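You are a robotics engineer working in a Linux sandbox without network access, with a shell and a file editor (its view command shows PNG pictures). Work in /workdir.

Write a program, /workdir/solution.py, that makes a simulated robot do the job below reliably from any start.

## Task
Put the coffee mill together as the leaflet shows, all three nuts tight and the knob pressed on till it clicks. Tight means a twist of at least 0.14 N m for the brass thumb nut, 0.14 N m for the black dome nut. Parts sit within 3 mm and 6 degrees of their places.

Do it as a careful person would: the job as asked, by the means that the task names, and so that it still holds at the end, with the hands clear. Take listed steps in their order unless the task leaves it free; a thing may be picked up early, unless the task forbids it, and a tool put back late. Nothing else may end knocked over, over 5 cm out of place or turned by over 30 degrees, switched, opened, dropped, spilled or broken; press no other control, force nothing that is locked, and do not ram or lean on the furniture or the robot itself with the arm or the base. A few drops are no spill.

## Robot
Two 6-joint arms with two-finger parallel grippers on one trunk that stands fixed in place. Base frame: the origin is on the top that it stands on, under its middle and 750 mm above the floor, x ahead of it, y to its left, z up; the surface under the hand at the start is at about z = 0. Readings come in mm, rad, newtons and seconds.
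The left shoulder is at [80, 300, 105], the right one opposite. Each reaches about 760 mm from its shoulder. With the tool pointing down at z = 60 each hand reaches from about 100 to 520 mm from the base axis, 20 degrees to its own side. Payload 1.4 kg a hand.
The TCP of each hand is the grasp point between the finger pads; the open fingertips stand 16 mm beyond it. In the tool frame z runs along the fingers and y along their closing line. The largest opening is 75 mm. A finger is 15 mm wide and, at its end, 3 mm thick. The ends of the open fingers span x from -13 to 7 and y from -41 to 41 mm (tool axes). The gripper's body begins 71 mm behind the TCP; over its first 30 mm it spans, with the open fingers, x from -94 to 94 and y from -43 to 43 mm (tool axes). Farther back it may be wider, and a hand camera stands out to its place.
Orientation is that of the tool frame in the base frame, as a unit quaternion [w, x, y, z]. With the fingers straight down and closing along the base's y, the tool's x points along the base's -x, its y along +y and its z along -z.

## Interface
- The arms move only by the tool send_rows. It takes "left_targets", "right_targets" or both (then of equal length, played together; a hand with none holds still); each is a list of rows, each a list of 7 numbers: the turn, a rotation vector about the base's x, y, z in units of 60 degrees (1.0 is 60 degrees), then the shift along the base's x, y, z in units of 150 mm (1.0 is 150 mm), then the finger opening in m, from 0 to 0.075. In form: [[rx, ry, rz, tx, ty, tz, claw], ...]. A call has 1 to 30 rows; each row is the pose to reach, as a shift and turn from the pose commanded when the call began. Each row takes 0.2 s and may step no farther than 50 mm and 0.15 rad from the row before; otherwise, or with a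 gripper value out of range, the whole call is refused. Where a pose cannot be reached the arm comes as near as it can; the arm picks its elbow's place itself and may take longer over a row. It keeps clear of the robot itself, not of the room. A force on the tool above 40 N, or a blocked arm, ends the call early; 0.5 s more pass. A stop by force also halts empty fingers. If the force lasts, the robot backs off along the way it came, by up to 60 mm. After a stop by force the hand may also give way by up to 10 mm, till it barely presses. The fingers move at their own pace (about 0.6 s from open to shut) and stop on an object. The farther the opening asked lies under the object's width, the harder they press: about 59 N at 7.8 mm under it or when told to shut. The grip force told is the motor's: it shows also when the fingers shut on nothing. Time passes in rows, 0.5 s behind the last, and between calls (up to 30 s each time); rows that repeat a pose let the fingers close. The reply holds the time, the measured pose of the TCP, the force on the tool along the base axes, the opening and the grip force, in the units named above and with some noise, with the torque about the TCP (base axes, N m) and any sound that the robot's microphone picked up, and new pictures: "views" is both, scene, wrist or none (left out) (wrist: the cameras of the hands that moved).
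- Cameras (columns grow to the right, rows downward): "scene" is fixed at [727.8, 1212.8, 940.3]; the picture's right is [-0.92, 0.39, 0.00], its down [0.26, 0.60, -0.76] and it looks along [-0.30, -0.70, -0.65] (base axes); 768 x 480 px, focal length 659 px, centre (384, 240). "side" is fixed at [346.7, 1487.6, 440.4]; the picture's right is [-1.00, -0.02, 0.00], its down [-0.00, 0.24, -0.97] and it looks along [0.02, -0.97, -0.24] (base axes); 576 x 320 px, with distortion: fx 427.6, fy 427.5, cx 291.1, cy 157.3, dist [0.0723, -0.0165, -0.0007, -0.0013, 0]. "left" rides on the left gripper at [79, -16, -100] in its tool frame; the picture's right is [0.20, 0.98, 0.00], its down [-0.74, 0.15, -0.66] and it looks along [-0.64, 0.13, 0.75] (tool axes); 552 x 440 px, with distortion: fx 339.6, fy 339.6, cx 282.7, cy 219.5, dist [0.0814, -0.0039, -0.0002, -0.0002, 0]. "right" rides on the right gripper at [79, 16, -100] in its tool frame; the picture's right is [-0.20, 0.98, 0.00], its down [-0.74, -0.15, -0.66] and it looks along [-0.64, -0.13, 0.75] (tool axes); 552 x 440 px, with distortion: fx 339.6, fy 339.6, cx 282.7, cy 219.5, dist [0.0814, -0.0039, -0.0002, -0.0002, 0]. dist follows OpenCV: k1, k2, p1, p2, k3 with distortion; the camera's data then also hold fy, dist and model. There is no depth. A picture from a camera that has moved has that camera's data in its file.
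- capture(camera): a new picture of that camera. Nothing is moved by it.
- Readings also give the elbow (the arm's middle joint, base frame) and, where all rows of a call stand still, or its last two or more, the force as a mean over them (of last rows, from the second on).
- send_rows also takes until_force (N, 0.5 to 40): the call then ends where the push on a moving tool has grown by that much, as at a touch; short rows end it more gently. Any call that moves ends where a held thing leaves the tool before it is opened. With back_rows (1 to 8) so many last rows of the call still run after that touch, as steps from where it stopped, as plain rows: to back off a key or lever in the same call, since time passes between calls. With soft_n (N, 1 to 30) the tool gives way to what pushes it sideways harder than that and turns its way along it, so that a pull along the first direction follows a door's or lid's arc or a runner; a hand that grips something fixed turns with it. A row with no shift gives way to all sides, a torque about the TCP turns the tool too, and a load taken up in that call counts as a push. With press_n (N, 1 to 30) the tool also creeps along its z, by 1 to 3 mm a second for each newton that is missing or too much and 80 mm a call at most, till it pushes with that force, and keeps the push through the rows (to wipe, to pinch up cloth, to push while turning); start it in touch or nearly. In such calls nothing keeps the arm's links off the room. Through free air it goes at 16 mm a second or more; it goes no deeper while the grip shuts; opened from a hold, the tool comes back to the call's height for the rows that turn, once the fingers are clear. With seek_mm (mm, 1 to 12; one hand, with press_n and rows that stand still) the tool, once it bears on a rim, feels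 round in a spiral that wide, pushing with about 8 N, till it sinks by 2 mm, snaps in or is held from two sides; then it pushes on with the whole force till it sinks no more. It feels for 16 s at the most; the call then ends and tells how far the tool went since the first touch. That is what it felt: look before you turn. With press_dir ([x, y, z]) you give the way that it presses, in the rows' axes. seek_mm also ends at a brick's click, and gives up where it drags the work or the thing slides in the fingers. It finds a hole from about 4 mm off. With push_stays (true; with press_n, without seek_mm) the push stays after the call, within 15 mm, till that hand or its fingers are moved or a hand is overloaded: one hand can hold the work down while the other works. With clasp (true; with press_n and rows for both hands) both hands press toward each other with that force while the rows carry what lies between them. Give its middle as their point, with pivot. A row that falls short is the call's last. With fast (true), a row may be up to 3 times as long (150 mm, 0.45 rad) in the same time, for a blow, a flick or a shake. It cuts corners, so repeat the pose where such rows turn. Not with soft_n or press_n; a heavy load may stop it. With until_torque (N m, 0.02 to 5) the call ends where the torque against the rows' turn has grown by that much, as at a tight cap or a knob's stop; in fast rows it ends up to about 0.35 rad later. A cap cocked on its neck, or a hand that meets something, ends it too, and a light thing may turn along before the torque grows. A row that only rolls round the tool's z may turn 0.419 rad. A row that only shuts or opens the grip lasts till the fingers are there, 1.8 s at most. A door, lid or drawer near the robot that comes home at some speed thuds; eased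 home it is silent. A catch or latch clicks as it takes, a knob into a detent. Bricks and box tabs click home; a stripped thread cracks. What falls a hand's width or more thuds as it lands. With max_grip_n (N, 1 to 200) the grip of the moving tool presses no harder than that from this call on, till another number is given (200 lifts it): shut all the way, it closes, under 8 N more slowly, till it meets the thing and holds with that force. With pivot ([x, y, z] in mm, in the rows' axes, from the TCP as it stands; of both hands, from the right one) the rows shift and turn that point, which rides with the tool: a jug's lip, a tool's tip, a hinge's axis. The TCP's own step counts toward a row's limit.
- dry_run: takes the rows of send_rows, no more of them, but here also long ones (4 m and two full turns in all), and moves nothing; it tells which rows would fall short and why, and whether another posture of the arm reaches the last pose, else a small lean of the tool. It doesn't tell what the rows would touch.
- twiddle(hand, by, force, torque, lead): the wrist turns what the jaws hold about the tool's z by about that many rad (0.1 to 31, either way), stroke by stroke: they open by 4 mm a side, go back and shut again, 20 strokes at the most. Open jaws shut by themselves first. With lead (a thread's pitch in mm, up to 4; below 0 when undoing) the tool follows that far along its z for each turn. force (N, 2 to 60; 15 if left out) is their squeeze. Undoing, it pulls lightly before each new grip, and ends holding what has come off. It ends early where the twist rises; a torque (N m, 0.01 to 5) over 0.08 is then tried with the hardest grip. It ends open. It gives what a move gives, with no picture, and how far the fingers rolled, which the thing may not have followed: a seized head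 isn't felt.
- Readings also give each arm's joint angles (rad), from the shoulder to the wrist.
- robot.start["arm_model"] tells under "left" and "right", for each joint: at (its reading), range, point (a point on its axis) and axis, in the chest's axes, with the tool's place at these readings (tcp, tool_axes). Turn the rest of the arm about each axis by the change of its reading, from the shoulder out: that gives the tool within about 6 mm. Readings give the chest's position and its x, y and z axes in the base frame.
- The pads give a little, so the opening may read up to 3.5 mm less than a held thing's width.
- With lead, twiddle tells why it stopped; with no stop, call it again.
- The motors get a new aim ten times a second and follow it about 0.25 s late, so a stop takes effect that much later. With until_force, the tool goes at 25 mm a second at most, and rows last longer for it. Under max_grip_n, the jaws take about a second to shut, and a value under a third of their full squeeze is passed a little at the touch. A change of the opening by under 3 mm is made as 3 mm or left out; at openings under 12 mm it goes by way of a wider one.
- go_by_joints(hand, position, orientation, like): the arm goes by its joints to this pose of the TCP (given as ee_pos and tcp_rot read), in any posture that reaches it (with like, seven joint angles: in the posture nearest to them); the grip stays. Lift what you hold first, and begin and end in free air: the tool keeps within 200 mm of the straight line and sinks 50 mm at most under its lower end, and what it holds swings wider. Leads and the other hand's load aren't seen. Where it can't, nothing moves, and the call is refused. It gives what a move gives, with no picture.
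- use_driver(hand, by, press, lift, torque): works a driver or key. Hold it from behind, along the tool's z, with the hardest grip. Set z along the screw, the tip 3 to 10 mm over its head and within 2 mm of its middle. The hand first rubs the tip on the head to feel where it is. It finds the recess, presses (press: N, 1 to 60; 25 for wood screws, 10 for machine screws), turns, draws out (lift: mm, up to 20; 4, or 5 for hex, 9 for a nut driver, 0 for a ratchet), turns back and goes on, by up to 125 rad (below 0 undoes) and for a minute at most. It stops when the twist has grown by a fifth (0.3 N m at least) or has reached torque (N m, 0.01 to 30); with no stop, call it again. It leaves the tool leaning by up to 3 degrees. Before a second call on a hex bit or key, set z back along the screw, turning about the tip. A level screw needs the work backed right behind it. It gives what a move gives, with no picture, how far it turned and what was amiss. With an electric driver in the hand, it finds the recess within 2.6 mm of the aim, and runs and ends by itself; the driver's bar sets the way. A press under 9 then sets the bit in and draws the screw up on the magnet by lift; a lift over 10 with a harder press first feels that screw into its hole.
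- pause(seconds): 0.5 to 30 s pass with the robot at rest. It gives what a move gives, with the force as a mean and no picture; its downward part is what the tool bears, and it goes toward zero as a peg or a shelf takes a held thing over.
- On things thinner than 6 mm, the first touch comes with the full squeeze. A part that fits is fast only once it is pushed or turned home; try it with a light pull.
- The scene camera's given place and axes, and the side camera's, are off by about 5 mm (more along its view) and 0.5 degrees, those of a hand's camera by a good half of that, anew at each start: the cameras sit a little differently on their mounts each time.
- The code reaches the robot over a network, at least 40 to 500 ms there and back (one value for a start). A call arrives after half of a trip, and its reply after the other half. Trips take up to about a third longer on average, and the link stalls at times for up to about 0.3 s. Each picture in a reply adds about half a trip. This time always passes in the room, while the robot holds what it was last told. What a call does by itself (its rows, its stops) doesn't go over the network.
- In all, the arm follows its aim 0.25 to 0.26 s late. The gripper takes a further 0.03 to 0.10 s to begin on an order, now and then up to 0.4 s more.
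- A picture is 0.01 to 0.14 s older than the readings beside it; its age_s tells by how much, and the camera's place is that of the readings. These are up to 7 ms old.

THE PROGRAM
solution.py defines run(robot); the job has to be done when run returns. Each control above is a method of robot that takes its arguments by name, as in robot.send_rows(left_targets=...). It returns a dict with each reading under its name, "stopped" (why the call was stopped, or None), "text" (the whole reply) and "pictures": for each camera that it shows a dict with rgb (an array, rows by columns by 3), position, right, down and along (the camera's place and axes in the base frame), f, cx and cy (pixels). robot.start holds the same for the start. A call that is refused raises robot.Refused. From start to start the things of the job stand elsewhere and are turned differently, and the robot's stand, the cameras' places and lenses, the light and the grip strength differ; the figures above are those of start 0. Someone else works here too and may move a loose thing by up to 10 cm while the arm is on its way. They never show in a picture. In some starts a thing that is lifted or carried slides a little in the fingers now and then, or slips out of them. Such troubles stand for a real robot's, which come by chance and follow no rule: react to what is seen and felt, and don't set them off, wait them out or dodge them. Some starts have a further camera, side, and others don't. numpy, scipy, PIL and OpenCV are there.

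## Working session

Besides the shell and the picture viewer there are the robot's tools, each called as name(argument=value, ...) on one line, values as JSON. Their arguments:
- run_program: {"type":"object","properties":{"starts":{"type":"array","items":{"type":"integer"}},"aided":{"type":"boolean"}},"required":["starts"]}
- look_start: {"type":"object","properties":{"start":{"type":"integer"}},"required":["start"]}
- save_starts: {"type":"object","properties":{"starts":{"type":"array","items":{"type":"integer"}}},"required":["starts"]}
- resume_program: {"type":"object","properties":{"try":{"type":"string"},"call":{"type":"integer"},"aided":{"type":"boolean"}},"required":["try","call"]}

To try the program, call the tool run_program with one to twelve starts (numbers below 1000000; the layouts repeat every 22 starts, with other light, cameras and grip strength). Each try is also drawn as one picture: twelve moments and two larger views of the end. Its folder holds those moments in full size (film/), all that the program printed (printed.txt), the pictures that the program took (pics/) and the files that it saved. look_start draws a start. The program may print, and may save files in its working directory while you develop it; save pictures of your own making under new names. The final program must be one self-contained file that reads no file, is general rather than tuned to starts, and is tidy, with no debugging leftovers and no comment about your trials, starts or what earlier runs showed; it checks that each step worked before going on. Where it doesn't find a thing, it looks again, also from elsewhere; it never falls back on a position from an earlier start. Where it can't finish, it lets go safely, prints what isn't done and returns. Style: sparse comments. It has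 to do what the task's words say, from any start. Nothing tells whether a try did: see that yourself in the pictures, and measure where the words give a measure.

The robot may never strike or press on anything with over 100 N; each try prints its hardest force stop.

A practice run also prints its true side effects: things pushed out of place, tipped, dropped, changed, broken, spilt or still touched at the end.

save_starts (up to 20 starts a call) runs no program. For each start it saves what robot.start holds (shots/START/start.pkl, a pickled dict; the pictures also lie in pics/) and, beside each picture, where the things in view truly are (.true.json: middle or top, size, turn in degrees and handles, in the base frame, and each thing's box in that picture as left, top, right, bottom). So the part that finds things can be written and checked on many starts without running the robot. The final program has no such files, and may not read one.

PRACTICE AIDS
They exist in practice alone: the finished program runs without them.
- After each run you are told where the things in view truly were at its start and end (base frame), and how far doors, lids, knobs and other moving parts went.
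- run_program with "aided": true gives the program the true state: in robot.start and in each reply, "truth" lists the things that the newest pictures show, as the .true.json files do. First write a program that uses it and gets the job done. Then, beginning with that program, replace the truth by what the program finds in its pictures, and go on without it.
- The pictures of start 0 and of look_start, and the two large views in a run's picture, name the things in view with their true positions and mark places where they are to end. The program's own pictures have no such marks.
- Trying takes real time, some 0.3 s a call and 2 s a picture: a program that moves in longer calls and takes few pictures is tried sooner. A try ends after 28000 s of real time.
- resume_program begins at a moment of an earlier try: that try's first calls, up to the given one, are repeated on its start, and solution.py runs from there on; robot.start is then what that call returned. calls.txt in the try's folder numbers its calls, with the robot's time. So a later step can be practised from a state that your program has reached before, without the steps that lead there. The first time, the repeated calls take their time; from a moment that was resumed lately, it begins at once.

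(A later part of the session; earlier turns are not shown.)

```bash
cd /workdir && cat src/50_arm.py src/70_search.py
```

```text
# ---------------------------------------------------------------- the arms

DOWN = np.diag([-1.0, 1.0, -1.0])
UPPER, FORE, CROOK = 264.03, math.hypot(244.98, 60.03), math.atan2(60.03, 244.98)
FLANGE = pose((-44, 0, -166.3), DOWN)
STIFFNESS = vec(80, 80, 80, 10.5, 10.5, 10) * 1000
FRICTION = vec(2, 3, 4, 4, 4, 5) / 1000
LEVER = vec(350, 350, 350, 240, 170, 90)
WANDER = adjoint(pose((0, 0, -80))) @ spread(0.9, 0.25) @ adjoint(pose((0, 0, -80))).T
FREE = np.inf
RAISED = vec(0, -0.35, 1.3, 1.2, 0, 0)


class Stuck(Exception):
    """A step could not be done."""


class Slipped(Stuck):
    """A held part has left the fingers."""


def links(q):
    a, b, c, d = rz(q[0]), ry(q[1]), ry(q[2] - PI / 2), ry(q[3] - PI / 2)
    return [pose(a[:, 0] * 20, a), pose(b[:, 2] * UPPER, b), pose(c @ (244.98, 0, 60.03), c), pose(d[:, 2] * -74, d),
            pose(R=rx(q[4])), pose(R=rz(q[5])) @ FLANGE]


def sag_terms(q):
    """Rows of: link, axis and how much of each unknown sag this posture brings about."""
    lean, fore = q[1] + q[2] + q[3] - PI, math.sin(q[1] + q[2] - CROOK)
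    return [(0, 2, q[0]), (1, 1, math.sin(q[1])), (1, 1, fore), (2, 1, fore), (3, 1, math.sin(lean)),
            (4, 0, math.cos(lean) * math.sin(q[4]))]


def hand_turn(heading, lean=0.0, bank=0.0):
    """Tool axes for fingers that point down, leant forward along the heading and banked across it."""
    return rz(heading) @ ry(-lean) @ rz(bank) @ DOWN


def quaternion_turn(q):
    return Rotation.from_quat(np.roll(q, -1)).as_matrix()


class Arm:
    """One arm. Joint values q are as read; poses are where the tool truly is believed to be."""

    def __init__(self, robot, name, belief):
        self.robot, self.name, self.belief = robot, name, belief
        self.side = 1 if name == "left" else -1
        start = robot.start
        model = start["arm_model"][name]
        self.base = pose(np.add(start["chest position"], [*model["point"][0][:2], 0]).round())
        self.lo, self.hi = np.sort([self.from_readings(v) for v in np.transpose(model["range"])], 0)
        self.lo[2] = CROOK + 0.12
        self.errors = [belief.add(spread(mm, deg)) for mm, deg in (
            ((7, 7, 3), (0.5, 0.8, 1.3)), ((4, 1, 2), (0.3, 1.3, 0.3)), (2, (0.3, 1.3, 0.3)),
            ((3, 1, 2), (0.3, 2.2, 0.3)), (1.5, (2.2, 0.3, 0.3)), (1, (0.3, 0.3, 2.2)), ((1.5, 1.5, 3), 0.3))]
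        self.sag = belief.add(spread(vec(0.25, 0.6, 0.5) * DEG, (0.5, 0.6, 0.6)))
        self.wander = belief.add(WANDER)
        self.read(start)
        self.aim, self.bias, self.visited, self.opening = self.q, np.zeros(6), self.q, OPEN
        self.held, self.held_width, self.load, self.heard = None, 0.0, 0.0, ""
        self.rest = RAISED + vec(1.1 if name == "left" else -0.5, 0, 0, 0, 0, 0)
        mount = inv(self.forward(self.q)) @ Picture(start["pictures"][name]).given
        self.mount = belief.add(spread((1.9, 1.9, 3.5), 0.35), mount)

    def from_readings(self, j):
        return vec(-self.side * j[0], j[1], j[3], j[4], self.side * (j[5] - PI / 2), self.side * j[6])

    def read(self, reply):
        q = self.from_readings(reply[self.name + "_joint angles"])
        J = self.jacobian(q)[:3]
        miss = np.subtract(reply[self.name + "_ee_pos"], self.forward(q)[:3, 3])
        self.q = q + J.T @ np.linalg.solve(J @ J.T + 1e4 * np.eye(3), miss)
        self.width, self.squeeze = reply[self.name + "_width"], reply[self.name + "_grip_force"]
        self.force = np.array(reply.get(self.name + "_mean force", reply[self.name + "_force"]))
        self.torque = np.array(reply[self.name + "_torque"])

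    def frames(self, q, corrected=False):
        T, out = self.base, []
        bend = np.zeros((7, 3))
        if corrected:
            for (link, axis, share), size in zip(sag_terms(q), self.sag.total):
                bend[link, axis] += share * size
        for k, link in enumerate(links(q) + [np.eye(4)]):
            if corrected:
                T = T @ self.errors[k].T @ pose(R=rot(bend[k])) if k < 5 else T @ self.errors[k].T
            out.append(T)
            T = T @ link
        return out

    def forward(self, q):
        return self.frames(q)[-1]

    def jacobian(self, q, point=None):
        frames = np.array(self.frames(q))
        axes = frames[range(6), :3, (2, 1, 1, 1, 0, 2)]
        point = frames[-1, :3, 3] if point is None else point
        return np.vstack([np.cross(axes, point - frames[:6, :3, 3]).T, axes.T])

    def backward(self, T):
        """Joint values of the flawless arm for a pose, or for an array of poses."""
        M = T[..., :3, :3] * (-1, 1, -1)
        x, y, z = np.moveaxis(T[..., :3, 3] + M @ (44, 0, 166.3) - self.base[:3, 3], -1, 0)
        swing = np.arctan2(y, x)
        c, s = np.cos(swing)[..., None], np.sin(swing)[..., None]
        ahead, across = c * M[..., 0, :] + s * M[..., 1, :], c * M[..., 1, :] - s * M[..., 0, :]
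        lean = np.arctan2(ahead[..., 2], M[..., 2, 2])
        x, z = np.hypot(x, y) - 20 + 74 * np.sin(lean), z + 74 * np.cos(lean)
        far = np.clip(np.hypot(x, z), 60, UPPER + FORE - 1e-3)
        shoulder = np.arctan2(x, z) - np.arccos((UPPER ** 2 + far ** 2 - FORE ** 2) / (2 * UPPER * far))
        elbow = PI + CROOK - np.arccos((UPPER ** 2 + FORE ** 2 - far ** 2) / (2 * UPPER * FORE))
        return np.stack([swing, shoulder, elbow, lean + PI - shoulder - elbow,
                         -np.arcsin(np.clip(across[..., 2], -1, 1)), np.arctan2(across[..., 0], across[..., 1])], -1)

    def leeway(self, q):
        return np.minimum(q - self.lo, self.hi - q).min(-1)

    def strain(self, q):
        """How awkward a posture is; infinite near the joints' limits."""
        leeway = self.leeway(q)
        cost = 0.15 * q[..., 5] ** 2 + 0.6 * q[..., 4] ** 2 + 0.04 / np.maximum(leeway, 0.01)
        return np.where(leeway > 0.04, cost, np.inf)

    def place(self, q):
        return self.frames(q, True)[-1] @ self.wander.T

    def solve(self, T, margin=0.02):
        """The joint values that bring the tool to T, or None."""
        guess = T
        for n in range(3):
            q = self.backward(guess)
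            if self.leeway(q) < margin - (0.2, 0.02, 0)[n]:
                return None
            if n < 2:
                guess = T @ inv(self.place(q)) @ self.forward(q)
        return q

    def nearest(self, T, within=6.0):
        """The joint values that bring the tool to T, or else within so many mm of it; or None."""
        q, limits = self.solve(T, 0.005), (self.lo + 0.006, self.hi - 0.006)
        if q is not None:
            return q
        best = least_squares(lambda v: twist(self.place(v), T) * (1, 1, 1, 80, 80, 80),
                             np.clip(self.backward(T), *limits), bounds=limits, max_nfev=15)
        return best.x if norm(best.fun) < within else None

    def tool(self):
        moved = norm((self.q - self.visited) * LEVER)
        self.belief.fade(self.wander, math.exp(-moved / 700), WANDER)
        self.visited = self.q
        frames = self.frames(self.q, True)
        U, back = Uncertain(frames[-1]), inv(frames[-1])
        for node, T in zip(self.errors, frames):
            U.J[:, node.at] = adjoint(back @ T)
        for k, (link, axis, share) in enumerate(sag_terms(self.q)):
            U.J[:, self.sag.at.start + k] = share * U.J[:, self.errors[link].at.start + 3 + axis]
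        return U @ self.wander.value()

    def camera(self):
        return self.tool() @ self.mount.value()

    @property
    def T(self):
        return self.place(self.q)

    def rows(self, aims, openings=None):
        rows, origin = [], self.forward(self.aim)
        for q, opening in zip(aims, openings or [self.opening] * len(aims)):
            T = self.forward(q)
            turn, shift = rotvec(T[:3, :3] @ origin[:3, :3].T) / (60 * DEG), (T[:3, 3] - origin[:3, 3]) / 150
            rows.append([*map(float, turn), *map(float, shift), opening / 1000])
        return {self.name + "_targets": rows}

    def allowed(self, path, opening):
        """Whether the robot's own check lets the arm through these joint values, coming from above."""
        top = RAISED + path[0] * (1, 0, 0, 0, 0, 1)
        aims = [*np.linspace(self.aim, top, 6)[1:], *np.linspace(top, path[0], 5)[1:], *path[1:]]
        return "meet" not in self.robot.dry_run(**self.rows(aims, [min(opening + 8, OPEN)] * len(aims)))["text"]

    def send(self, aims, openings=None, **options):
        """Play joint aims as rows. False if the call ended early."""
        aims = [np.clip(q, self.lo + 0.004, self.hi - 0.004) for q in aims]
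        reply = self.robot.send_rows(**self.rows(aims, openings), **options)
        self.read(reply)
        self.aim, self.opening = aims[-1], openings[-1] if openings else self.opening
        self.heard += reply["text"]
        whole = not reply["stopped"] and "out of reach" not in reply["text"]
        if not whole:
            self.anchor(self.q + self.lead(self.q))
        if self.held and abs(self.width - self.held_width) > 5:
            raise Slipped(f"the {self.held.name} slipped out of the fingers")
        return whole

    def anchor(self, q):
        """Go to joint values by an absolute command, so that the aim is known exactly."""
        q = np.clip(q, self.lo + 0.01, self.hi - 0.01)
        T = self.forward(q)
        like = [-self.side * q[0], q[1], 0, q[2], q[3], self.side * q[4] + PI / 2, self.side * q[5]]
        turn = np.roll(Rotation.from_matrix(T[:3, :3]).as_quat(), 1)
        try:
            self.read(self.robot.go_by_joints(hand=self.name, position=T[:3, 3].tolist(), orientation=turn.tolist(),
                                              like=[float(v) for v in like]))
            self.aim = q
        except self.robot.Refused:
            self.aim = self.q

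    def play(self, aims, pace=40.0, **options):
        """Go through joint aims, at most `pace` mm a row."""
        rows, q = [], self.aim
        for goal in aims:
            n = max(1, math.ceil(norm((goal - q) * LEVER) / (1.5 * pace)))
            while True:
                way = [q + (goal - q) * k / n for k in range(n + 1)]
                poses = [self.forward(v) for v in way]
                steps = np.array([twist(a, b) for a, b in zip(poses, poses[1:])])
                worst = max(np.linalg.norm(steps[:, :3], axis=1).max() / pace,
                            np.linalg.norm(steps[:, 3:], axis=1).max() / min(0.14, 0.04 + pace / 100))
                if worst <= 1:
                    break
                n = max(n + 1, math.ceil(n * worst))
            rows, q = rows + way[1:], goal
        rows.append(rows[-1])
        return all(self.send(rows[k:k + 30], **options) for k in range(0, len(rows), 30))

    def lead(self, q):
        """How far the aim must lead the joints to bear the load."""
        return self.bias + (self.jacobian(q)[2] * self.load / STIFFNESS if self.load else 0)

    def follow(self, path, pace=40.0, **options):
        """Go through joint values, aiming past each by what friction and load hold back."""
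        aims = [b + self.lead(b) + FRICTION * np.tanh((b - a) / 0.002) for a, b in zip([self.q] + path, path)]
        return self.play(aims, pace, **options)

    def straight(self, start, goal, gap, within):
        """Joint values along the straight way between two poses, or None."""
        w = rotvec(goal[:3, :3] @ start[:3, :3].T)
        d = goal[:3, 3] - start[:3, 3]
        n = max(1, math.ceil(max(norm(d), 150 * norm(w)) / gap))
        path = []
        for k in range(1, n + 1):
            path.append(self.nearest(pose(start[:3, 3] + d * k / n, rot(w * k / n) @ start[:3, :3]), within))
            if path[-1] is None:
                return None
        return path

    def line(self, goal, pace=12.0, within=6.0):
        path = self.straight(self.T, goal, max(pace, 6.0) * 0.95, within)
        if path is None:
            raise Stuck(f"the {self.name} hand cannot reach")
        return self.follow(path, pace)

    def miss(self, goal, point):
        return apply(goal, point) - apply(self.T, point)

    def settle(self, goal, within=0.5, point=(0, 0, 10), tries=3, counts=(1, 1, 1)):
        """Nudge the aim till a point of the tool is where the goal has it, along the axes that count."""
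        for _ in range(tries):
            q = self.nearest(goal, 3)
            if q is None or norm(self.miss(goal, point) * counts) < within and norm(twist(self.T, goal)[3:]) < 0.02:
                return
            error = np.clip(q - self.q, -0.03, 0.03)
            lead = np.clip(self.aim - self.q, -0.05, 0.05)
            wanted = self.bias + 0.7 * FRICTION * np.tanh(error / 0.001)
            lead = np.where((wanted - lead) * error > 0, wanted, lead)
            if not self.play([self.q + lead + 0.8 * error]):
                return
            self.bias = np.clip(self.bias + 0.15 * (self.aim - self.q - self.bias), -0.03, 0.03)

    def yielded(self, q, force, point):
        """How far the aim must lead the joints to press with this force at a point of the tool."""
        return force @ self.jacobian(q, apply(self.forward(q), point))[:3] / STIFFNESS

    def jaws(self, opening, force=200):
        self.send([self.aim] * 4, [float(min(max(opening, 0.0), OPEN))] * 4, max_grip_n=force)


# ---------------------------------------------------------------- finding things

GLARE = (-0.09, 0.03, 0.35)
TINTS = {  # how much greener, warmer and brighter than the table round it a thing looks
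    "body": [(-0.08, 0.05, -0.15), (-0.07, 0.2, -0.55)],
    "drawer": [(-0.03, 0.48, 0.05), (-0.05, 0.35, -0.5)], "hopper": [(-0.11, 0.8, -0.7), (-0.09, 0.5, -0.4)],
    "lid": [(-0.08, 0.7, -0.3), (-0.06, 0.45, 0.2), GLARE], "block": [(-0.03, 0.36, 0.22)],
    "spindle": [(-0.04, 0.05, -0.3), GLARE], "crank": [(-0.08, 0, 0), GLARE], "ring": [(-0.05, 0, -0.2), GLARE],
    "wheel": [(-0.08, 0.02, -0.25)], "knob": [(-0.11, 0.34, -0.52)], "dome": [(-0.07, 0, -0.5)],
    "nut": [(0.09, 0.55, -0.15), (0, 0.3, 0.3), GLARE]}
TINT_SPREAD = vec(0.025, 0.13, 0.25)
GREEN = 2.0
DRAWINGS = [(-162, 217), (-40, 42), (115, 48)]
BLANKS = [(-175, 258), (-100, 258), (-110, 170), (-105, 45), (25, 45), (-90, 75), (60, 45), (185, 25), (180, 80)]


class View:
    """A picture of a hand's camera or the scene camera, with where the robot was when it was taken."""

    def __init__(self, world, pic, arm=None):
        self.world, self.pic, self.arm, then = world, pic, arm, arm and arm.camera()
        self.source = (lambda: then) if arm else world.scene.value
        self.rigid = world.hands(self.camera, arm)
        r, g, b = np.moveaxis(pic.tone, 2, 0)
        self.tints = (np.dstack([g - (r + b) / 2, r - b, (r + g + b) / 3]) / TINT_SPREAD).astype(np.float32)
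        self.robot = np.zeros(pic.size[::-1], np.uint8)
        columns = [(*a.base[:2, 3], z, 42) for a in world.arms for z in (0, 50, 100)]
        columns += [(0, 0, 25, 45)] + [(*p, 25) for p in np.linspace(*MAST_LINE, 20)]
        for *p, radius in np.vstack([columns] + [outer_balls(a, a.q, a.width) for a in world.arms if a is not arm]):
            C = apply(inv(self.camera), p)
            if C[2] > 1.5 * radius:
                cv2.circle(self.robot, pic.project(C).astype(int).tolist(), int(radius * pic.focal[0] / C[2]), 1, -1)

    @property
    def camera(self):
        return self.source().T

    def screens(self, thing):
        return self.rigid + [(t.solid, inv(self.camera) @ t.T, 1.0) for t in self.world.things.values()
                             if t.known and not t.on(thing)]

    def bare(self, thing):
        """Which pixels show neither the robot nor anything known."""
        taken = self.robot.copy()
        for solid, T, _ in self.screens(thing):
            P = apply(T, solid.shell)
            if np.any(P[:, 2] > 25):
                cv2.fillConvexPoly(taken, cv2.convexHull(self.pic.project(P[P[:, 2] > 25]).astype(np.int32)), 1)
        return 1 - cv2.dilate(taken, np.ones((3, 3)))

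    def spots(self, thing, bare, centre, reach, count):
        """Places within reach of a centre where the table has a patch of a thing's size and tint."""
        solid = thing.solid
        size = min(solid.hi[:2] - solid.lo[:2]) / 2
        fine = math.ceil(size / 12)
        n = math.ceil((reach + 2.5 * size) / (size / 4))
        ticks = (np.arange(-n * fine, n * fine) + 0.5) * size / 4 / fine
        level = np.full((len(ticks),) * 2, min(solid.middle[2] * 1.2, 1.3 * size))
        P = np.dstack([*np.meshgrid(centre[0] + ticks, centre[1] + ticks), level])
        C = apply(inv(self.camera), P)
        uv = self.pic.project(C)
        valid = self.pic.within(uv) & (C[..., 2] > 50) & (self.pic.sample(bare, uv) > 0)
        if valid.sum() < 10:
            return []
        patch = self.pic.sample(self.tints, uv)
        green = np.percentile(patch[valid, 0], 75)
        patch[~valid] = np.median(patch[valid & (np.abs(patch[..., 0] - green) <= 1)], 0)
        patch, P = (cv2.resize(a, (2 * n, 2 * n), interpolation=cv2.INTER_AREA) for a in (patch, P))
        table = cv2.medianBlur(np.clip(patch * 8 + (128, 128, 0), 0, 255).astype(np.uint8), 21) / 8 - (16, 16, 0)
        change = cv2.GaussianBlur(patch - table, (0, 0), 2)
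        scores = []
        for tint in TINTS[thing.kind] / TINT_SPREAD:
            along = change @ unit(tint)
            aside = np.linalg.norm(change - along[..., None] * unit(tint), axis=2)
            scores.append(np.tanh(along / norm(tint)) - 0.5 * aside / norm(tint))
        score = np.max(scores, 0) - 0.2 * np.maximum(0.6 * green - table[..., 0], 0)
        score[np.linalg.norm(P[..., :2] - centre[:2], axis=2) > reach] = -1
        return [P[int(v) + n, int(u) + n, :2] for value, (u, v) in peaks(score, count, 4) if value > 0.1]

    def boards(self, easel, centre, reach, count):
        """The best fits of the leaflet: not green, with its dark drawings and with the table before it."""
        pic, back, ticks, starts = self.pic, inv(self.camera), np.arange(-reach, reach + 1, 10), []
        bare = self.bare(easel)
        grid = np.array([(centre[0] + x, centre[1] + y, 0) for x in ticks for y in ticks if math.hypot(x, y) < reach])
        probes = np.vstack([apply(BOARD, np.c_[DRAWINGS + BLANKS, np.zeros(12)]), [(x, -120, 0) for x in (-150, 0, 150)]])
        tints = np.where(bare[..., None] > 0, cv2.blur(self.tints, (7, 7)), np.nan).astype(np.float32)
        P, along, maps = easel.solid.P[::4], easel.solid.T[::4], pic.edge_maps(3)
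        for R in map(rz, np.arange(90) * 4 * DEG):
            at = grid[unit(grid - self.world.left.base[:3, 3] * (1, 1, 0)) @ R[:, 1] > 0.5]
            if not len(at):
                continue
            uv = pic.project(apply(back, at[:, None] + probes @ R.T))
            green, _, light = np.where(pic.within(uv), np.moveaxis(pic.sample(tints, uv), 2, 0), np.nan)
            green = np.nan_to_num(np.tanh(green - GREEN))
            darker = np.nan_to_num(np.tanh(light[:, 3:12].reshape(-1, 3, 3) - light[:, :3, None] - 0.5)).mean((1, 2))
            look = darker + np.minimum(green[:, 12:].mean(1), 0.3) - np.maximum(green[:, 3:12].mean(1), -0.3)
            at, look = at[look > 0.4], look[look > 0.4]
            uv, ahead = (pic.project(apply(back, at[:, None] + Q @ R.T)) for Q in (P, P + along))
            bins = np.round(np.arctan2(*(ahead - uv)[..., ::-1].transpose(2, 0, 1)) * 12 / PI + 6).astype(int) % 12
            u, v = np.clip(uv.round().astype(int), 0, np.subtract(pic.size, 1)).transpose(2, 0, 1)
            score = np.mean(np.where(pic.within(uv) & (bare[v, u] > 0), maps[bins, v, u], 0.15), 1) + 0.3 * look
            starts += [(score[k], look[k], back @ pose(at[k], R)) for k in np.argsort(-score)[:2]]
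        fits = []
        for _, look, T in sorted(starts, key=lambda s: -s[0])[:count]:
            fits.append(self.refine(easel, T, self.screens(easel), 4))
            fits[-1].worth += 0.5 * (look - 1.2)
        return sorted(fits, key=lambda f: -f.worth)

    def refine(self, thing, T, screens, width):
        A, solid = adjoint(inv(T)), thing.solid
        cov = A @ self.world.belief.spread(self.source()) @ A.T + solid.sliding(self.camera @ T, 30, 10)
        cov += spread(0.5, 0.5)
        fit = Fit(self.pic, solid, T, T, cov, screens, (width, 2.5, 1.5, 1.0))
        fit.place = self.camera @ fit.T
        fit.worth = fit.score / solid.crisp ** 0.5 - 0.01 * fit.surprise - 0.2 * max(0.8 - fit.part, 0)
        return fit

    def flaw(self, thing, T, bare):
        """How badly the colours inside and round an outline suit a thing that lies on the table."""
        pic, solid = self.pic, thing.solid
        uv = pic.project(apply(T, solid.hull))
        pad = 7 + 0.05 * np.ptp(uv, axis=0).max()
        uv = np.stack(np.meshgrid(*np.linspace(uv.min(0) - pad, uv.max(0) + pad, 30).T), -1).reshape(-1, 2)
        uv = uv[pic.within(uv) & (pic.sample(bare, uv) > 0)]
        far = norm(apply(T, solid.middle))
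        P, eye, pixel = apply(inv(T), pic.rays(uv) * (far + 2 * solid.radius)), inv(T)[:3, 3], far / pic.focal[0]
        inside, around = solid.hides(P, eye), solid.hides(P, eye, pad * pixel) & ~solid.hides(P, eye, 2.5 * pixel)
        if inside.sum() < 5 or around.sum() < 5:
            return 1.0
        inside, around = pic.sample(self.tints, uv[inside]), pic.sample(self.tints, uv[around])
        table = np.median(around, 0)
        miss = np.linalg.norm(np.median(inside, 0) - table - TINTS[thing.kind] / TINT_SPREAD, axis=1).min()
        mixed = np.mean((np.abs(around[:, 0] - table[0]) > 1.4) | (around[:, 1] > table[1] + 2))
        return 0.1 * max(miss - 1.3, 0) + 0.4 * mixed + 0.15 * max(GREEN - table[0], 0)

    def examine(self, thing, spot, bare, stance):
        """Fits of a thing that lies in a stance near a spot of the table."""
        pic, solid, camera, starts = self.pic, thing.solid, self.camera, []
        back = inv(camera)
        middle = apply(back, (*spot, solid.middle[2]))
        pixels = solid.radius * pic.focal[0] / norm(middle)
        screens = [s for s in self.screens(thing) if overlaps(solid, pose(middle - solid.middle), *s[:2])]
        for R in solid.attitudes(stance):
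            T = back @ solid.resting(*spot, R)
            line = Outline(pic, solid, T, screens, 120)
            if line.shown > 0.4 * line.whole:
                score, shift = peaks(line.slide(T, int(4 + 0.6 * pixels), min(5, 1 + int(pixels / 30))), 1)[0]
                ray = camera[:3, :3] @ pic.rays(pic.project(apply(T, solid.middle)) + shift)
                drop = apply(camera @ T, solid.middle)[2] - camera[2, 3]
                starts.append((score, back @ solid.resting(*(camera[:3, 3] + ray * drop / ray[2])[:2], R)))
        tipped = thing.hint is not None and abs(tilt_of(stance) - tilt_of(thing.T)) > 25 * DEG
        for _, T in sorted(starts, key=lambda s: -s[0])[:4]:
            fit = self.refine(thing, T, screens, 2 + pixels / 25)
            if fit.part > 0.4:
                fit.worth -= self.flaw(thing, fit.T, bare) + 0.08 * tipped
                yield fit

    def sightings(self, thing, centre, reach, count):
        """The best fit at each of the likeliest spots, best first. Only what has been lost may have tipped over."""
        bare, stances = self.bare(thing), thing.solid.stances[:1 if thing.hint is None else None]
        best = (max((fit for stance in stances for fit in self.examine(thing, spot, bare, stance)),
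                    key=lambda f: f.worth, default=None) for spot in self.spots(thing, bare, centre, reach, count))
        return sorted(filter(None, best), key=lambda f: -f.worth)
```

```bash
cd /workdir && cat dev/H.py dev/F0.py dev/x10.py dev/x13.py dev/O.py dev/ed.py dev/lg.sh dev/tb.sh dev/build.py
```

```text
# ================= dev harness
import pickle, time, os, builtins, sys
np.set_printoptions(precision=2, suppress=True, linewidth=220)
_log = open('log.txt', 'w')
def P_(*a): builtins.print(*a, file=_log, flush=True)
TRUE = {'coffee mill body':'body','grounds drawer':'drawer','ring burr':'ring','burr spindle':'spindle','copper hopper':'hopper','hopper lid':'lid','grind wheel':'wheel','steel crank':'crank','brass thumb nut':'nut','black dome nut':'dome','crank knob':'knob','leaflet':'easel','spindle block':'block'}
class Proxy:
    def __init__(s, robot, n=0): s._r=robot; s.start=robot.start; s.Refused=robot.Refused; s.n=n; s.truth=robot.start.get('truth'); s.t0=time.time(); s.last=None
    def __getattr__(s, k):
        f=getattr(s._r,k)
        def g(**kw):
            r=f(**kw); s.n+=1
            if r.get('truth'): s.truth=r['truth']
            if k not in('capture','dry_run'):
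                s.last=r; h='right' if 'right_targets' in kw and 'left_targets' not in kw else kw.get('hand','left')
                extra=[l for l in r['text'].split('\n') if l!=r['stopped'] and not l.startswith(('stops so far','time_s','left_','right_','chest','left joints','right joints')) and l]
                if VERBOSE or extra or r['stopped']: P_('  #%d %s t%.0f n%d'%(s.n,k[:4],r.get('time_s',0),len(kw.get(h+'_targets',[]))),h[0],r.get(h+'_ee_pos'),'F',r.get(h+'_mean force',r.get(h+'_force')),'T',r.get(h+'_torque'),'w',r.get(h+'_width'),r.get(h+'_grip_force'),r['stopped'] or '',*extra)
            return r
        return g
VERBOSE=False
def f6(d): return np.asarray(d)*[1,1,1,57.3,57.3,57.3]
def draw_(pic, items, name):
    im=(255*(pic.rgb[:,:,::-1]/255.)**.7).astype('uint8'); im=cv2.resize(im,None,fx=2,fy=2,interpolation=cv2.INTER_CUBIC)
    for uv,c in items:
        for u,v in (uv+.5)*2-.5: cv2.circle(im,(int(round(u)),int(round(v))),0,c,-1)
    if pic.size[0]==552: im=im[::-1,::-1]
    os.makedirs('o',exist_ok=True); cv2.imwrite('o/%s.jpg'%name,im,[1,90])
LAST=[None]
locate0=locate
def locate(*a):
    LAST[0]=f=locate0(*a);return f
measure0=World.measure
def measure(self,pic,camera,thing,arm=None,*a,**k):
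    if not hasattr(pic,'n'): pic.n=self.robot.n; pic.items=[]
    before=inv(camera().T)@thing.T; W0=thing.node.T; f=measure0(self,pic,camera,thing,arm,*a,**k); T=inv(camera().T)@thing.T
    o=Outline(pic,thing.solid,T,self.screens(camera().T,arm,thing),1500)
    if len(o.P): pic.items.append((o.place(T)[0],(0,0,255) if f else (255,0,255))); draw_(pic,pic.items,'%04d'%pic.n)
    if f: P_('   see#%d'%pic.n,thing.name,'s%.2f p%.2f'%(f.score,f.part),'inn',f6(twist(before,f.T)).round(1),'MOVED' if f.moved else '')
    elif LAST[0]: P_('   see#%d'%pic.n,thing.name,'FAILED %.2f p%.2f'%(LAST[0].score,o.shown/o.whole),f6(twist(before,LAST[0].T)).round(1))
    return f
World.measure=measure
def bbox_mid(t): return apply(t.T,t.solid.middle)
def versus(w,*names):
    for n in names:
        t=w[n]; c=[x for x in w.robot.truth or [] if TRUE.get(x['name'])==n.split()[0]]
        if c:
            x=min(c,key=lambda x:norm(x['centre']-bbox_mid(t))); P_('   truth',n,x['centre'],x['yaw'],x['tilt'],x['foot_top_z'],'est-true',(bbox_mid(t)-x['centre']).round(1),'yaw %.1f tilt %.1f'%(yaw_of(t.T)/DEG,tilt_of(t.T)/DEG))
def true_pose(x,solid):
    R=rz(x['yaw']*DEG)
    if TRUE[x['name']]=='knob' and x['tilt']>45: R=R@rx(KNOB_SIGN*x['tilt']*DEG) if KNOB_AXIS=='x' else R@ry(KNOB_SIGN*x['tilt']*DEG)
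    T=pose(x['centre']-R@solid.middle,R)
    if x['tilt']<5 and x['foot_top_z'][0]<1: T[2,3]=0
    return T
KNOB_SIGN=1;KNOB_AXIS='y'
def seed(w,layout):
    sys.path.insert(0,'/workdir/dev'); import layouts; k=1
    for x in layouts.LAY[layout]:
        n=TRUE.get(x['name'])
        if n=='nut': n='nut %d'%k; k+=1
        if n: w[n].put(true_pose(x,w[n].solid),spread((1,1,.1),(.1,.1,1)))
    T=w['spindle'].T; w['block'].put(flat(T[0,3],T[1,3],yaw_of(T)),spread((1,1,.1),(.1,.1,1))); w['spindle'].put(pose((0,0,14)),spread((.4,.4,.1),(.5,.5,3)),w['block'],spread((.4,.4,.1),(.5,.5,3)))
def ck(w,name,job=None):
    S=dict(n=w.robot.n,cov=w.belief.cov,nodes=[(n.T,n.total) for n in w.belief.nodes],fixed=list(w.fixed),
      things={k:(t.parent and t.parent.name,t.known,t.done,t.slack) for k,t in w.things.items()},
      arms=[(a.q,a.aim,a.bias,a.visited,a.opening,a.held and a.held.name,(a.held_width,a.load)) for a in w.arms])
    pickle.dump(S,open('ck_%s.pkl'%name,'wb'));save_arm(); P_('== CK',name,'call',w.robot.n,'real %.0f'%(time.time()-w.robot.t0))
def restore(robot,path):
    S=pickle.load(open(path,'rb')); r=Proxy(robot,S['n']); st=pickle.load(open(os.path.dirname(path)+'/start.pkl','rb')); pickle.dump(st,open('start.pkl','wb'))
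    r.start=st; w=World(r); w.belief.cov=S['cov']
    for n,(T,x) in zip(w.belief.nodes,S['nodes']): n.T,n.total=T,x
    by={**w.things,'left':w.left,'right':w.right,None:None}
    for k,(p,kn,d,sl) in S['things'].items(): t=w[k]; t.parent,t.known,t.done,t.slack=by[p],kn,d,sl
    for a,(q,aim,b,v,o,h,g) in zip(w.arms,S['arms']):
        if 'left_ee_pos' in robot.start: a.read(robot.start)
        else: a.width=max(o,20)
        a.q,a.aim,a.bias,a.visited,a.opening,a.held,(a.held_width,a.load)=q,aim,b,v,o,by[h],g
    return w
def fresh(robot):
    pickle.dump(robot.start,open('start.pkl','wb')); return World(Proxy(robot))

ARM=[]
send0=Arm.send
def send(self,aims,*a,**k):
    q0,a0=self.q,self.aim;ok=send0(self,aims,*a,**k);ARM.append((self.robot.n,self.name,q0,a0,np.array(aims),self.q,ok,self.held and self.held.name,self.force,k));return ok
Arm.send=send
def save_arm(): pickle.dump(ARM,open('arm.pkl','wb'))
def layout_of(robot):
    sys.path.insert(0,'/workdir/dev'); import layouts
    b=[x for x in robot.start['truth'] if x['name']=='coffee mill body'][0]
    return min(range(22),key=lambda k:min(norm(np.subtract(x['centre'],b['centre'])) for x in layouts.LAY[k] if x['name']==b['name']))
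# ---- stub finder (truth) and tracing
def tr(cls,name,show=lambda s,r,*a,**k:''):
    f=getattr(cls,name)
    def g(s,*a,**k):
        r=f(s,*a,**k)
        try: x=show(s,r,*a,**k)
        except Exception as e: x='?'+repr(e)
        if x is not None: P_(' ',name,x)
        return r
    setattr(cls,name,g)
def pol(w,T): d=T[:3,3]-w.left.base[:3,3];return '%d/%d/%d'%(math.hypot(*d[:2]),bearing(d)/DEG,yaw_of(T)/DEG)
def mv(m): return m and '%s %s w%.0f lean%.0f q%s'%(m.thing.name,m.arm.name,m.hold.width,math.acos(-m.G[2,2])/DEG,m.arm.solve(m.thing.T@m.G,0))
tr(Planner,'to_seat',lambda s,r,t:mv(r) or 'none '+t.name)
tr(Planner,'to_spot',lambda s,r,t,*a:r and mv(r)+' to '+pol(s.world,r.goal)+' tilt%d'%(tilt_of(r.goal)/DEG) or 'none '+t.name)
tr(Planner,'choose_site',lambda s,r:(r,pol(s.world,s.world['body'].T),pol(s.world,s.site)))
tr(Job,'take',lambda s,r,m:(r,m.thing.name,m.arm.width,'level %.1f/%.1f'%(min(apply(inv(m.hold.frame)@inv(m.thing.T)@m.arm.T,[(-5.4,0,TIP),(5.9,0,TIP)])[:,2]),m.hold.level),'call',s.world.robot.n,'t',s.world.robot.last['time_s'],versus(s.world,m.thing.name)))
tr(Planner,'raking',lambda s,r,t,*a:r and (t.name,pol(s.world,t.T),r[1],'lean',math.acos(-r[2][2,2])/DEG,r[2][:3,3],r[3]))
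tr(Job,'put',lambda s,r,m:(m.thing.name,f6(twist(m.goal,m.thing.T)).round(1),versus(s.world,m.thing.name)))
tr(Job,'seated',lambda s,r,a,t,*k:(r,t.name,t.node.T[:3,3]-SEATS[t.name].place,'tilt %.1f'%(tilt_of(t.node.T)/DEG),versus(s.world,t.name)))
tr(Fitting,'sink',lambda s,r,h:'%.1f %s F%s'%(h,f6(s.offset()).round(1),s.arm.force))
tr(Fitting,'peck',lambda s,r,g:(g,r,f6(s.offset()).round(1)))
tr(Fitting,'press',lambda s,r:(s.snapped(),f6(s.offset()).round(1)))
tr(Turning,'stroke',lambda s,r,a,b,f,*k,**kk:'%d>%d at %d f%s %s tq %.2f w%.1f'%(a/DEG,b/DEG,s.at/DEG,f,r,s.arm.torque[2],s.arm.width))
tr(Fitting,'rub',lambda s,r,g,*a:(g,r,f6(s.offset()).round(1)))
tr(Turning,'tighten',lambda s,r:(r,s.thing.name,s.arm.name,s.G[2,2]))
def truth_of(w,t,m):
    c=[x for x in w.robot.truth or [] if TRUE.get(x['name'])==t.kind];x=min(c,key=lambda x:norm(x['centre']-m),default=None)
    return x and ((m-x['centre']).round(0),x['yaw'],x['tilt'])
tr(Finder,'note',lambda s,r,t,f,c:(t.name,'worth %.2f'%f.worth,t.middle.round(0),'yaw %.0f tilt %.0f'%(yaw_of(t.T)/DEG,tilt_of(t.T)/DEG),truth_of(s.world,t,t.middle)))
tr(Finder,'inspect',lambda s,r,t,p,*a:None if t.known else ('NOTHING',t.name,p.round(0),truth_of(s.world,t,p),s.world.robot.n))
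tr(Finder,'face',lambda s,r,t:('yaw %.0f'%(yaw_of(t.T)/DEG),truth_of(s.world,t,t.middle)))
tr(Finder,'in_seat',lambda s,r,t,st:r and (t.name,t.node.T[:3,3]-st.place,yaw_of(t.node.T)/DEG) or None)
tr(Finder,'follow_up',lambda s,r,v,n:(n,[t.name for t in s.lost()],s.world.robot.n,'real %.0f'%(time.time()-s.world.robot.t0)))
tr(Job,'point_crank',lambda s,r:s.crank_error()/DEG)
tr(Job,'free_crank',lambda s,r,*a:s.crank_error()/DEG)
tr(Thing,'lose',lambda s,r,p:('LOST',s.name,p.round(0)))
def ck(w,name,job):
    S=dict(n=w.robot.n,cov=w.belief.cov,nodes=[(n.T,n.total) for n in w.belief.nodes],site=job.planner.site,table=w.table,fast={k:(t.fast,t.hint) for k,t in w.things.items()},
      things={k:(t.parent and t.parent.name,t.known,t.done,t.slack) for k,t in w.things.items()},
      arms=[(a.q,a.aim,a.bias,a.visited,a.opening,a.held and a.held.name,(a.held_width,a.load)) for a in w.arms])
    pickle.dump(S,open('ck_%s.pkl'%name.replace(' ',''),'wb'));save_arm(); P_('== CK',name,'call',w.robot.n,'t',w.robot.last['time_s'],'real %.0f'%(time.time()-w.robot.t0))
def make_job(robot,path=None):
    if path:
        w=restore(robot,path);S=pickle.load(open(path,'rb'));job=Job.__new__(Job);job.world=w;job.planner=Planner(w);job.finder=Finder(w);job.planner.site,w.table=S['site'],S['table'];job.undo={};job.troubles=job.pointings=0;job.surveyed=True;w.wake=lambda a:None
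        for k,(f,h) in S.get('fast',{}).items(): w[k].fast,w[k].hint=f,h
    else:
        pickle.dump(robot.start,open('start.pkl','wb'));job=Job(Proxy(robot))
    return job
advance0=Job.advance
def advance(s):
    w=s.world
    if not hasattr(s,'ck0'): s.ck0=1;ck(w,'survey',s)
    n=next((n for n in ('body',*SEATS) if not w[n].done),'end');r=advance0(s);ck(w,n,s);return r
Job.advance=advance
def attempt(s,action):
    import traceback
    try: action();return True
    except (Stuck,s.world.robot.Refused) as e:
        P_('!! TROUBLE',repr(e),'call',s.world.robot.n,' '.join(f.name for f in traceback.extract_tb(e.__traceback__) if f.name not in('g','attempt')));print(e);return False
Job.attempt=attempt
def run(robot):
    job=make_job(robot,globals().get('RESUME'))
    try: job.run()
    finally: save_arm()
    P_('crank error',job.crank_error()/DEG);print('t',job.world.robot.last['time_s'])
def run(robot):
    job=make_job(robot);w=job.world
    for a in w.arms: w.wake(a)
    try: job.finder.survey()
    except Stuck as e: P_('!! TROUBLE',e)
    ck(w,'survey',job)
    sys.path.insert(0,'/workdir/dev');import layouts
    w.robot.truth=w.robot.capture(camera='scene').get('truth')
    P_('final',*['%s%s'%(t.name[:3],truth_of(w,t,t.middle)[0][:2].astype(int)) for t in w.things.values() if t.known and truth_of(w,t,t.middle)])
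from S import *
os.makedirs('/tmp/off',exist_ok=True);os.chdir('/tmp/off')
exec(open('/workdir/dev/H.py').read())
P_=print
class Fake:
    Refused=Exception
    def __init__(s,start): s.start=start
    def dry_run(s,**k): return {'text':''}
def off(path):
    path='/workdir/runs/'+path
    st=pickle.load(open(os.path.dirname(path)+'/start.pkl','rb'));return restore(Fake(st),path)
def sub(f,a,b):
    f='/workdir/'+f;s=open(f).read(); assert s.count(a)==1,(f,a,s.count(a)); open(f,'w').write(s.replace(a,b))
def between(f,a,b,new):
    f='/workdir/'+f;s=open(f).read(); i=s.index(a); j=s.index(b,i) if b else len(s); open(f,'w').write(s[:i]+new+s[j:])
#!/bin/bash
# lg.sh run start n [all]
f=runs/$(printf %03d $1)_start$2/log.txt
if [ -n "$4" ]; then sed '/^Traceback/,$d' $f; else sed '/^Traceback/,$d' $f | grep -v "^   see.* s0"; fi | cut -c1-200 | tail -${3:-20}
sed -n '/^Traceback/,$p' $f | grep -E "^  File|Stuck|Error|Slipped" | sed -E 's/.*in //' | grep -v "^g$" | tr '\n' ' '; echo
#!/bin/bash
# tb.sh run start n-th-trouble lines-before
f=runs/$(printf %03d $1)_start$2/log.txt
grep -v "^   see.* s0" $f | sed -E 's/ *stops so far.*//; s/the commanded pose is now the measured one//; s/np.float64//g; s/approached as far as the arm can: //' | grep -vE "^  #.* w [0-9.]+ [0-9.]+ *$" | awk -v n=$3 '{print} /^!! TROUBLE/{k++; if(k==n) exit}' | tail -${4:-8} | cut -c1-${5:-250}
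import glob,sys
def source(extra=''):
    return ''.join(open(f).read() for f in sorted(glob.glob('/workdir/src/*.py')))+extra
if __name__=='__main__':
    open('/workdir/solution.py','w').write(source(''.join(open(f).read() for f in sys.argv[1:])))
```

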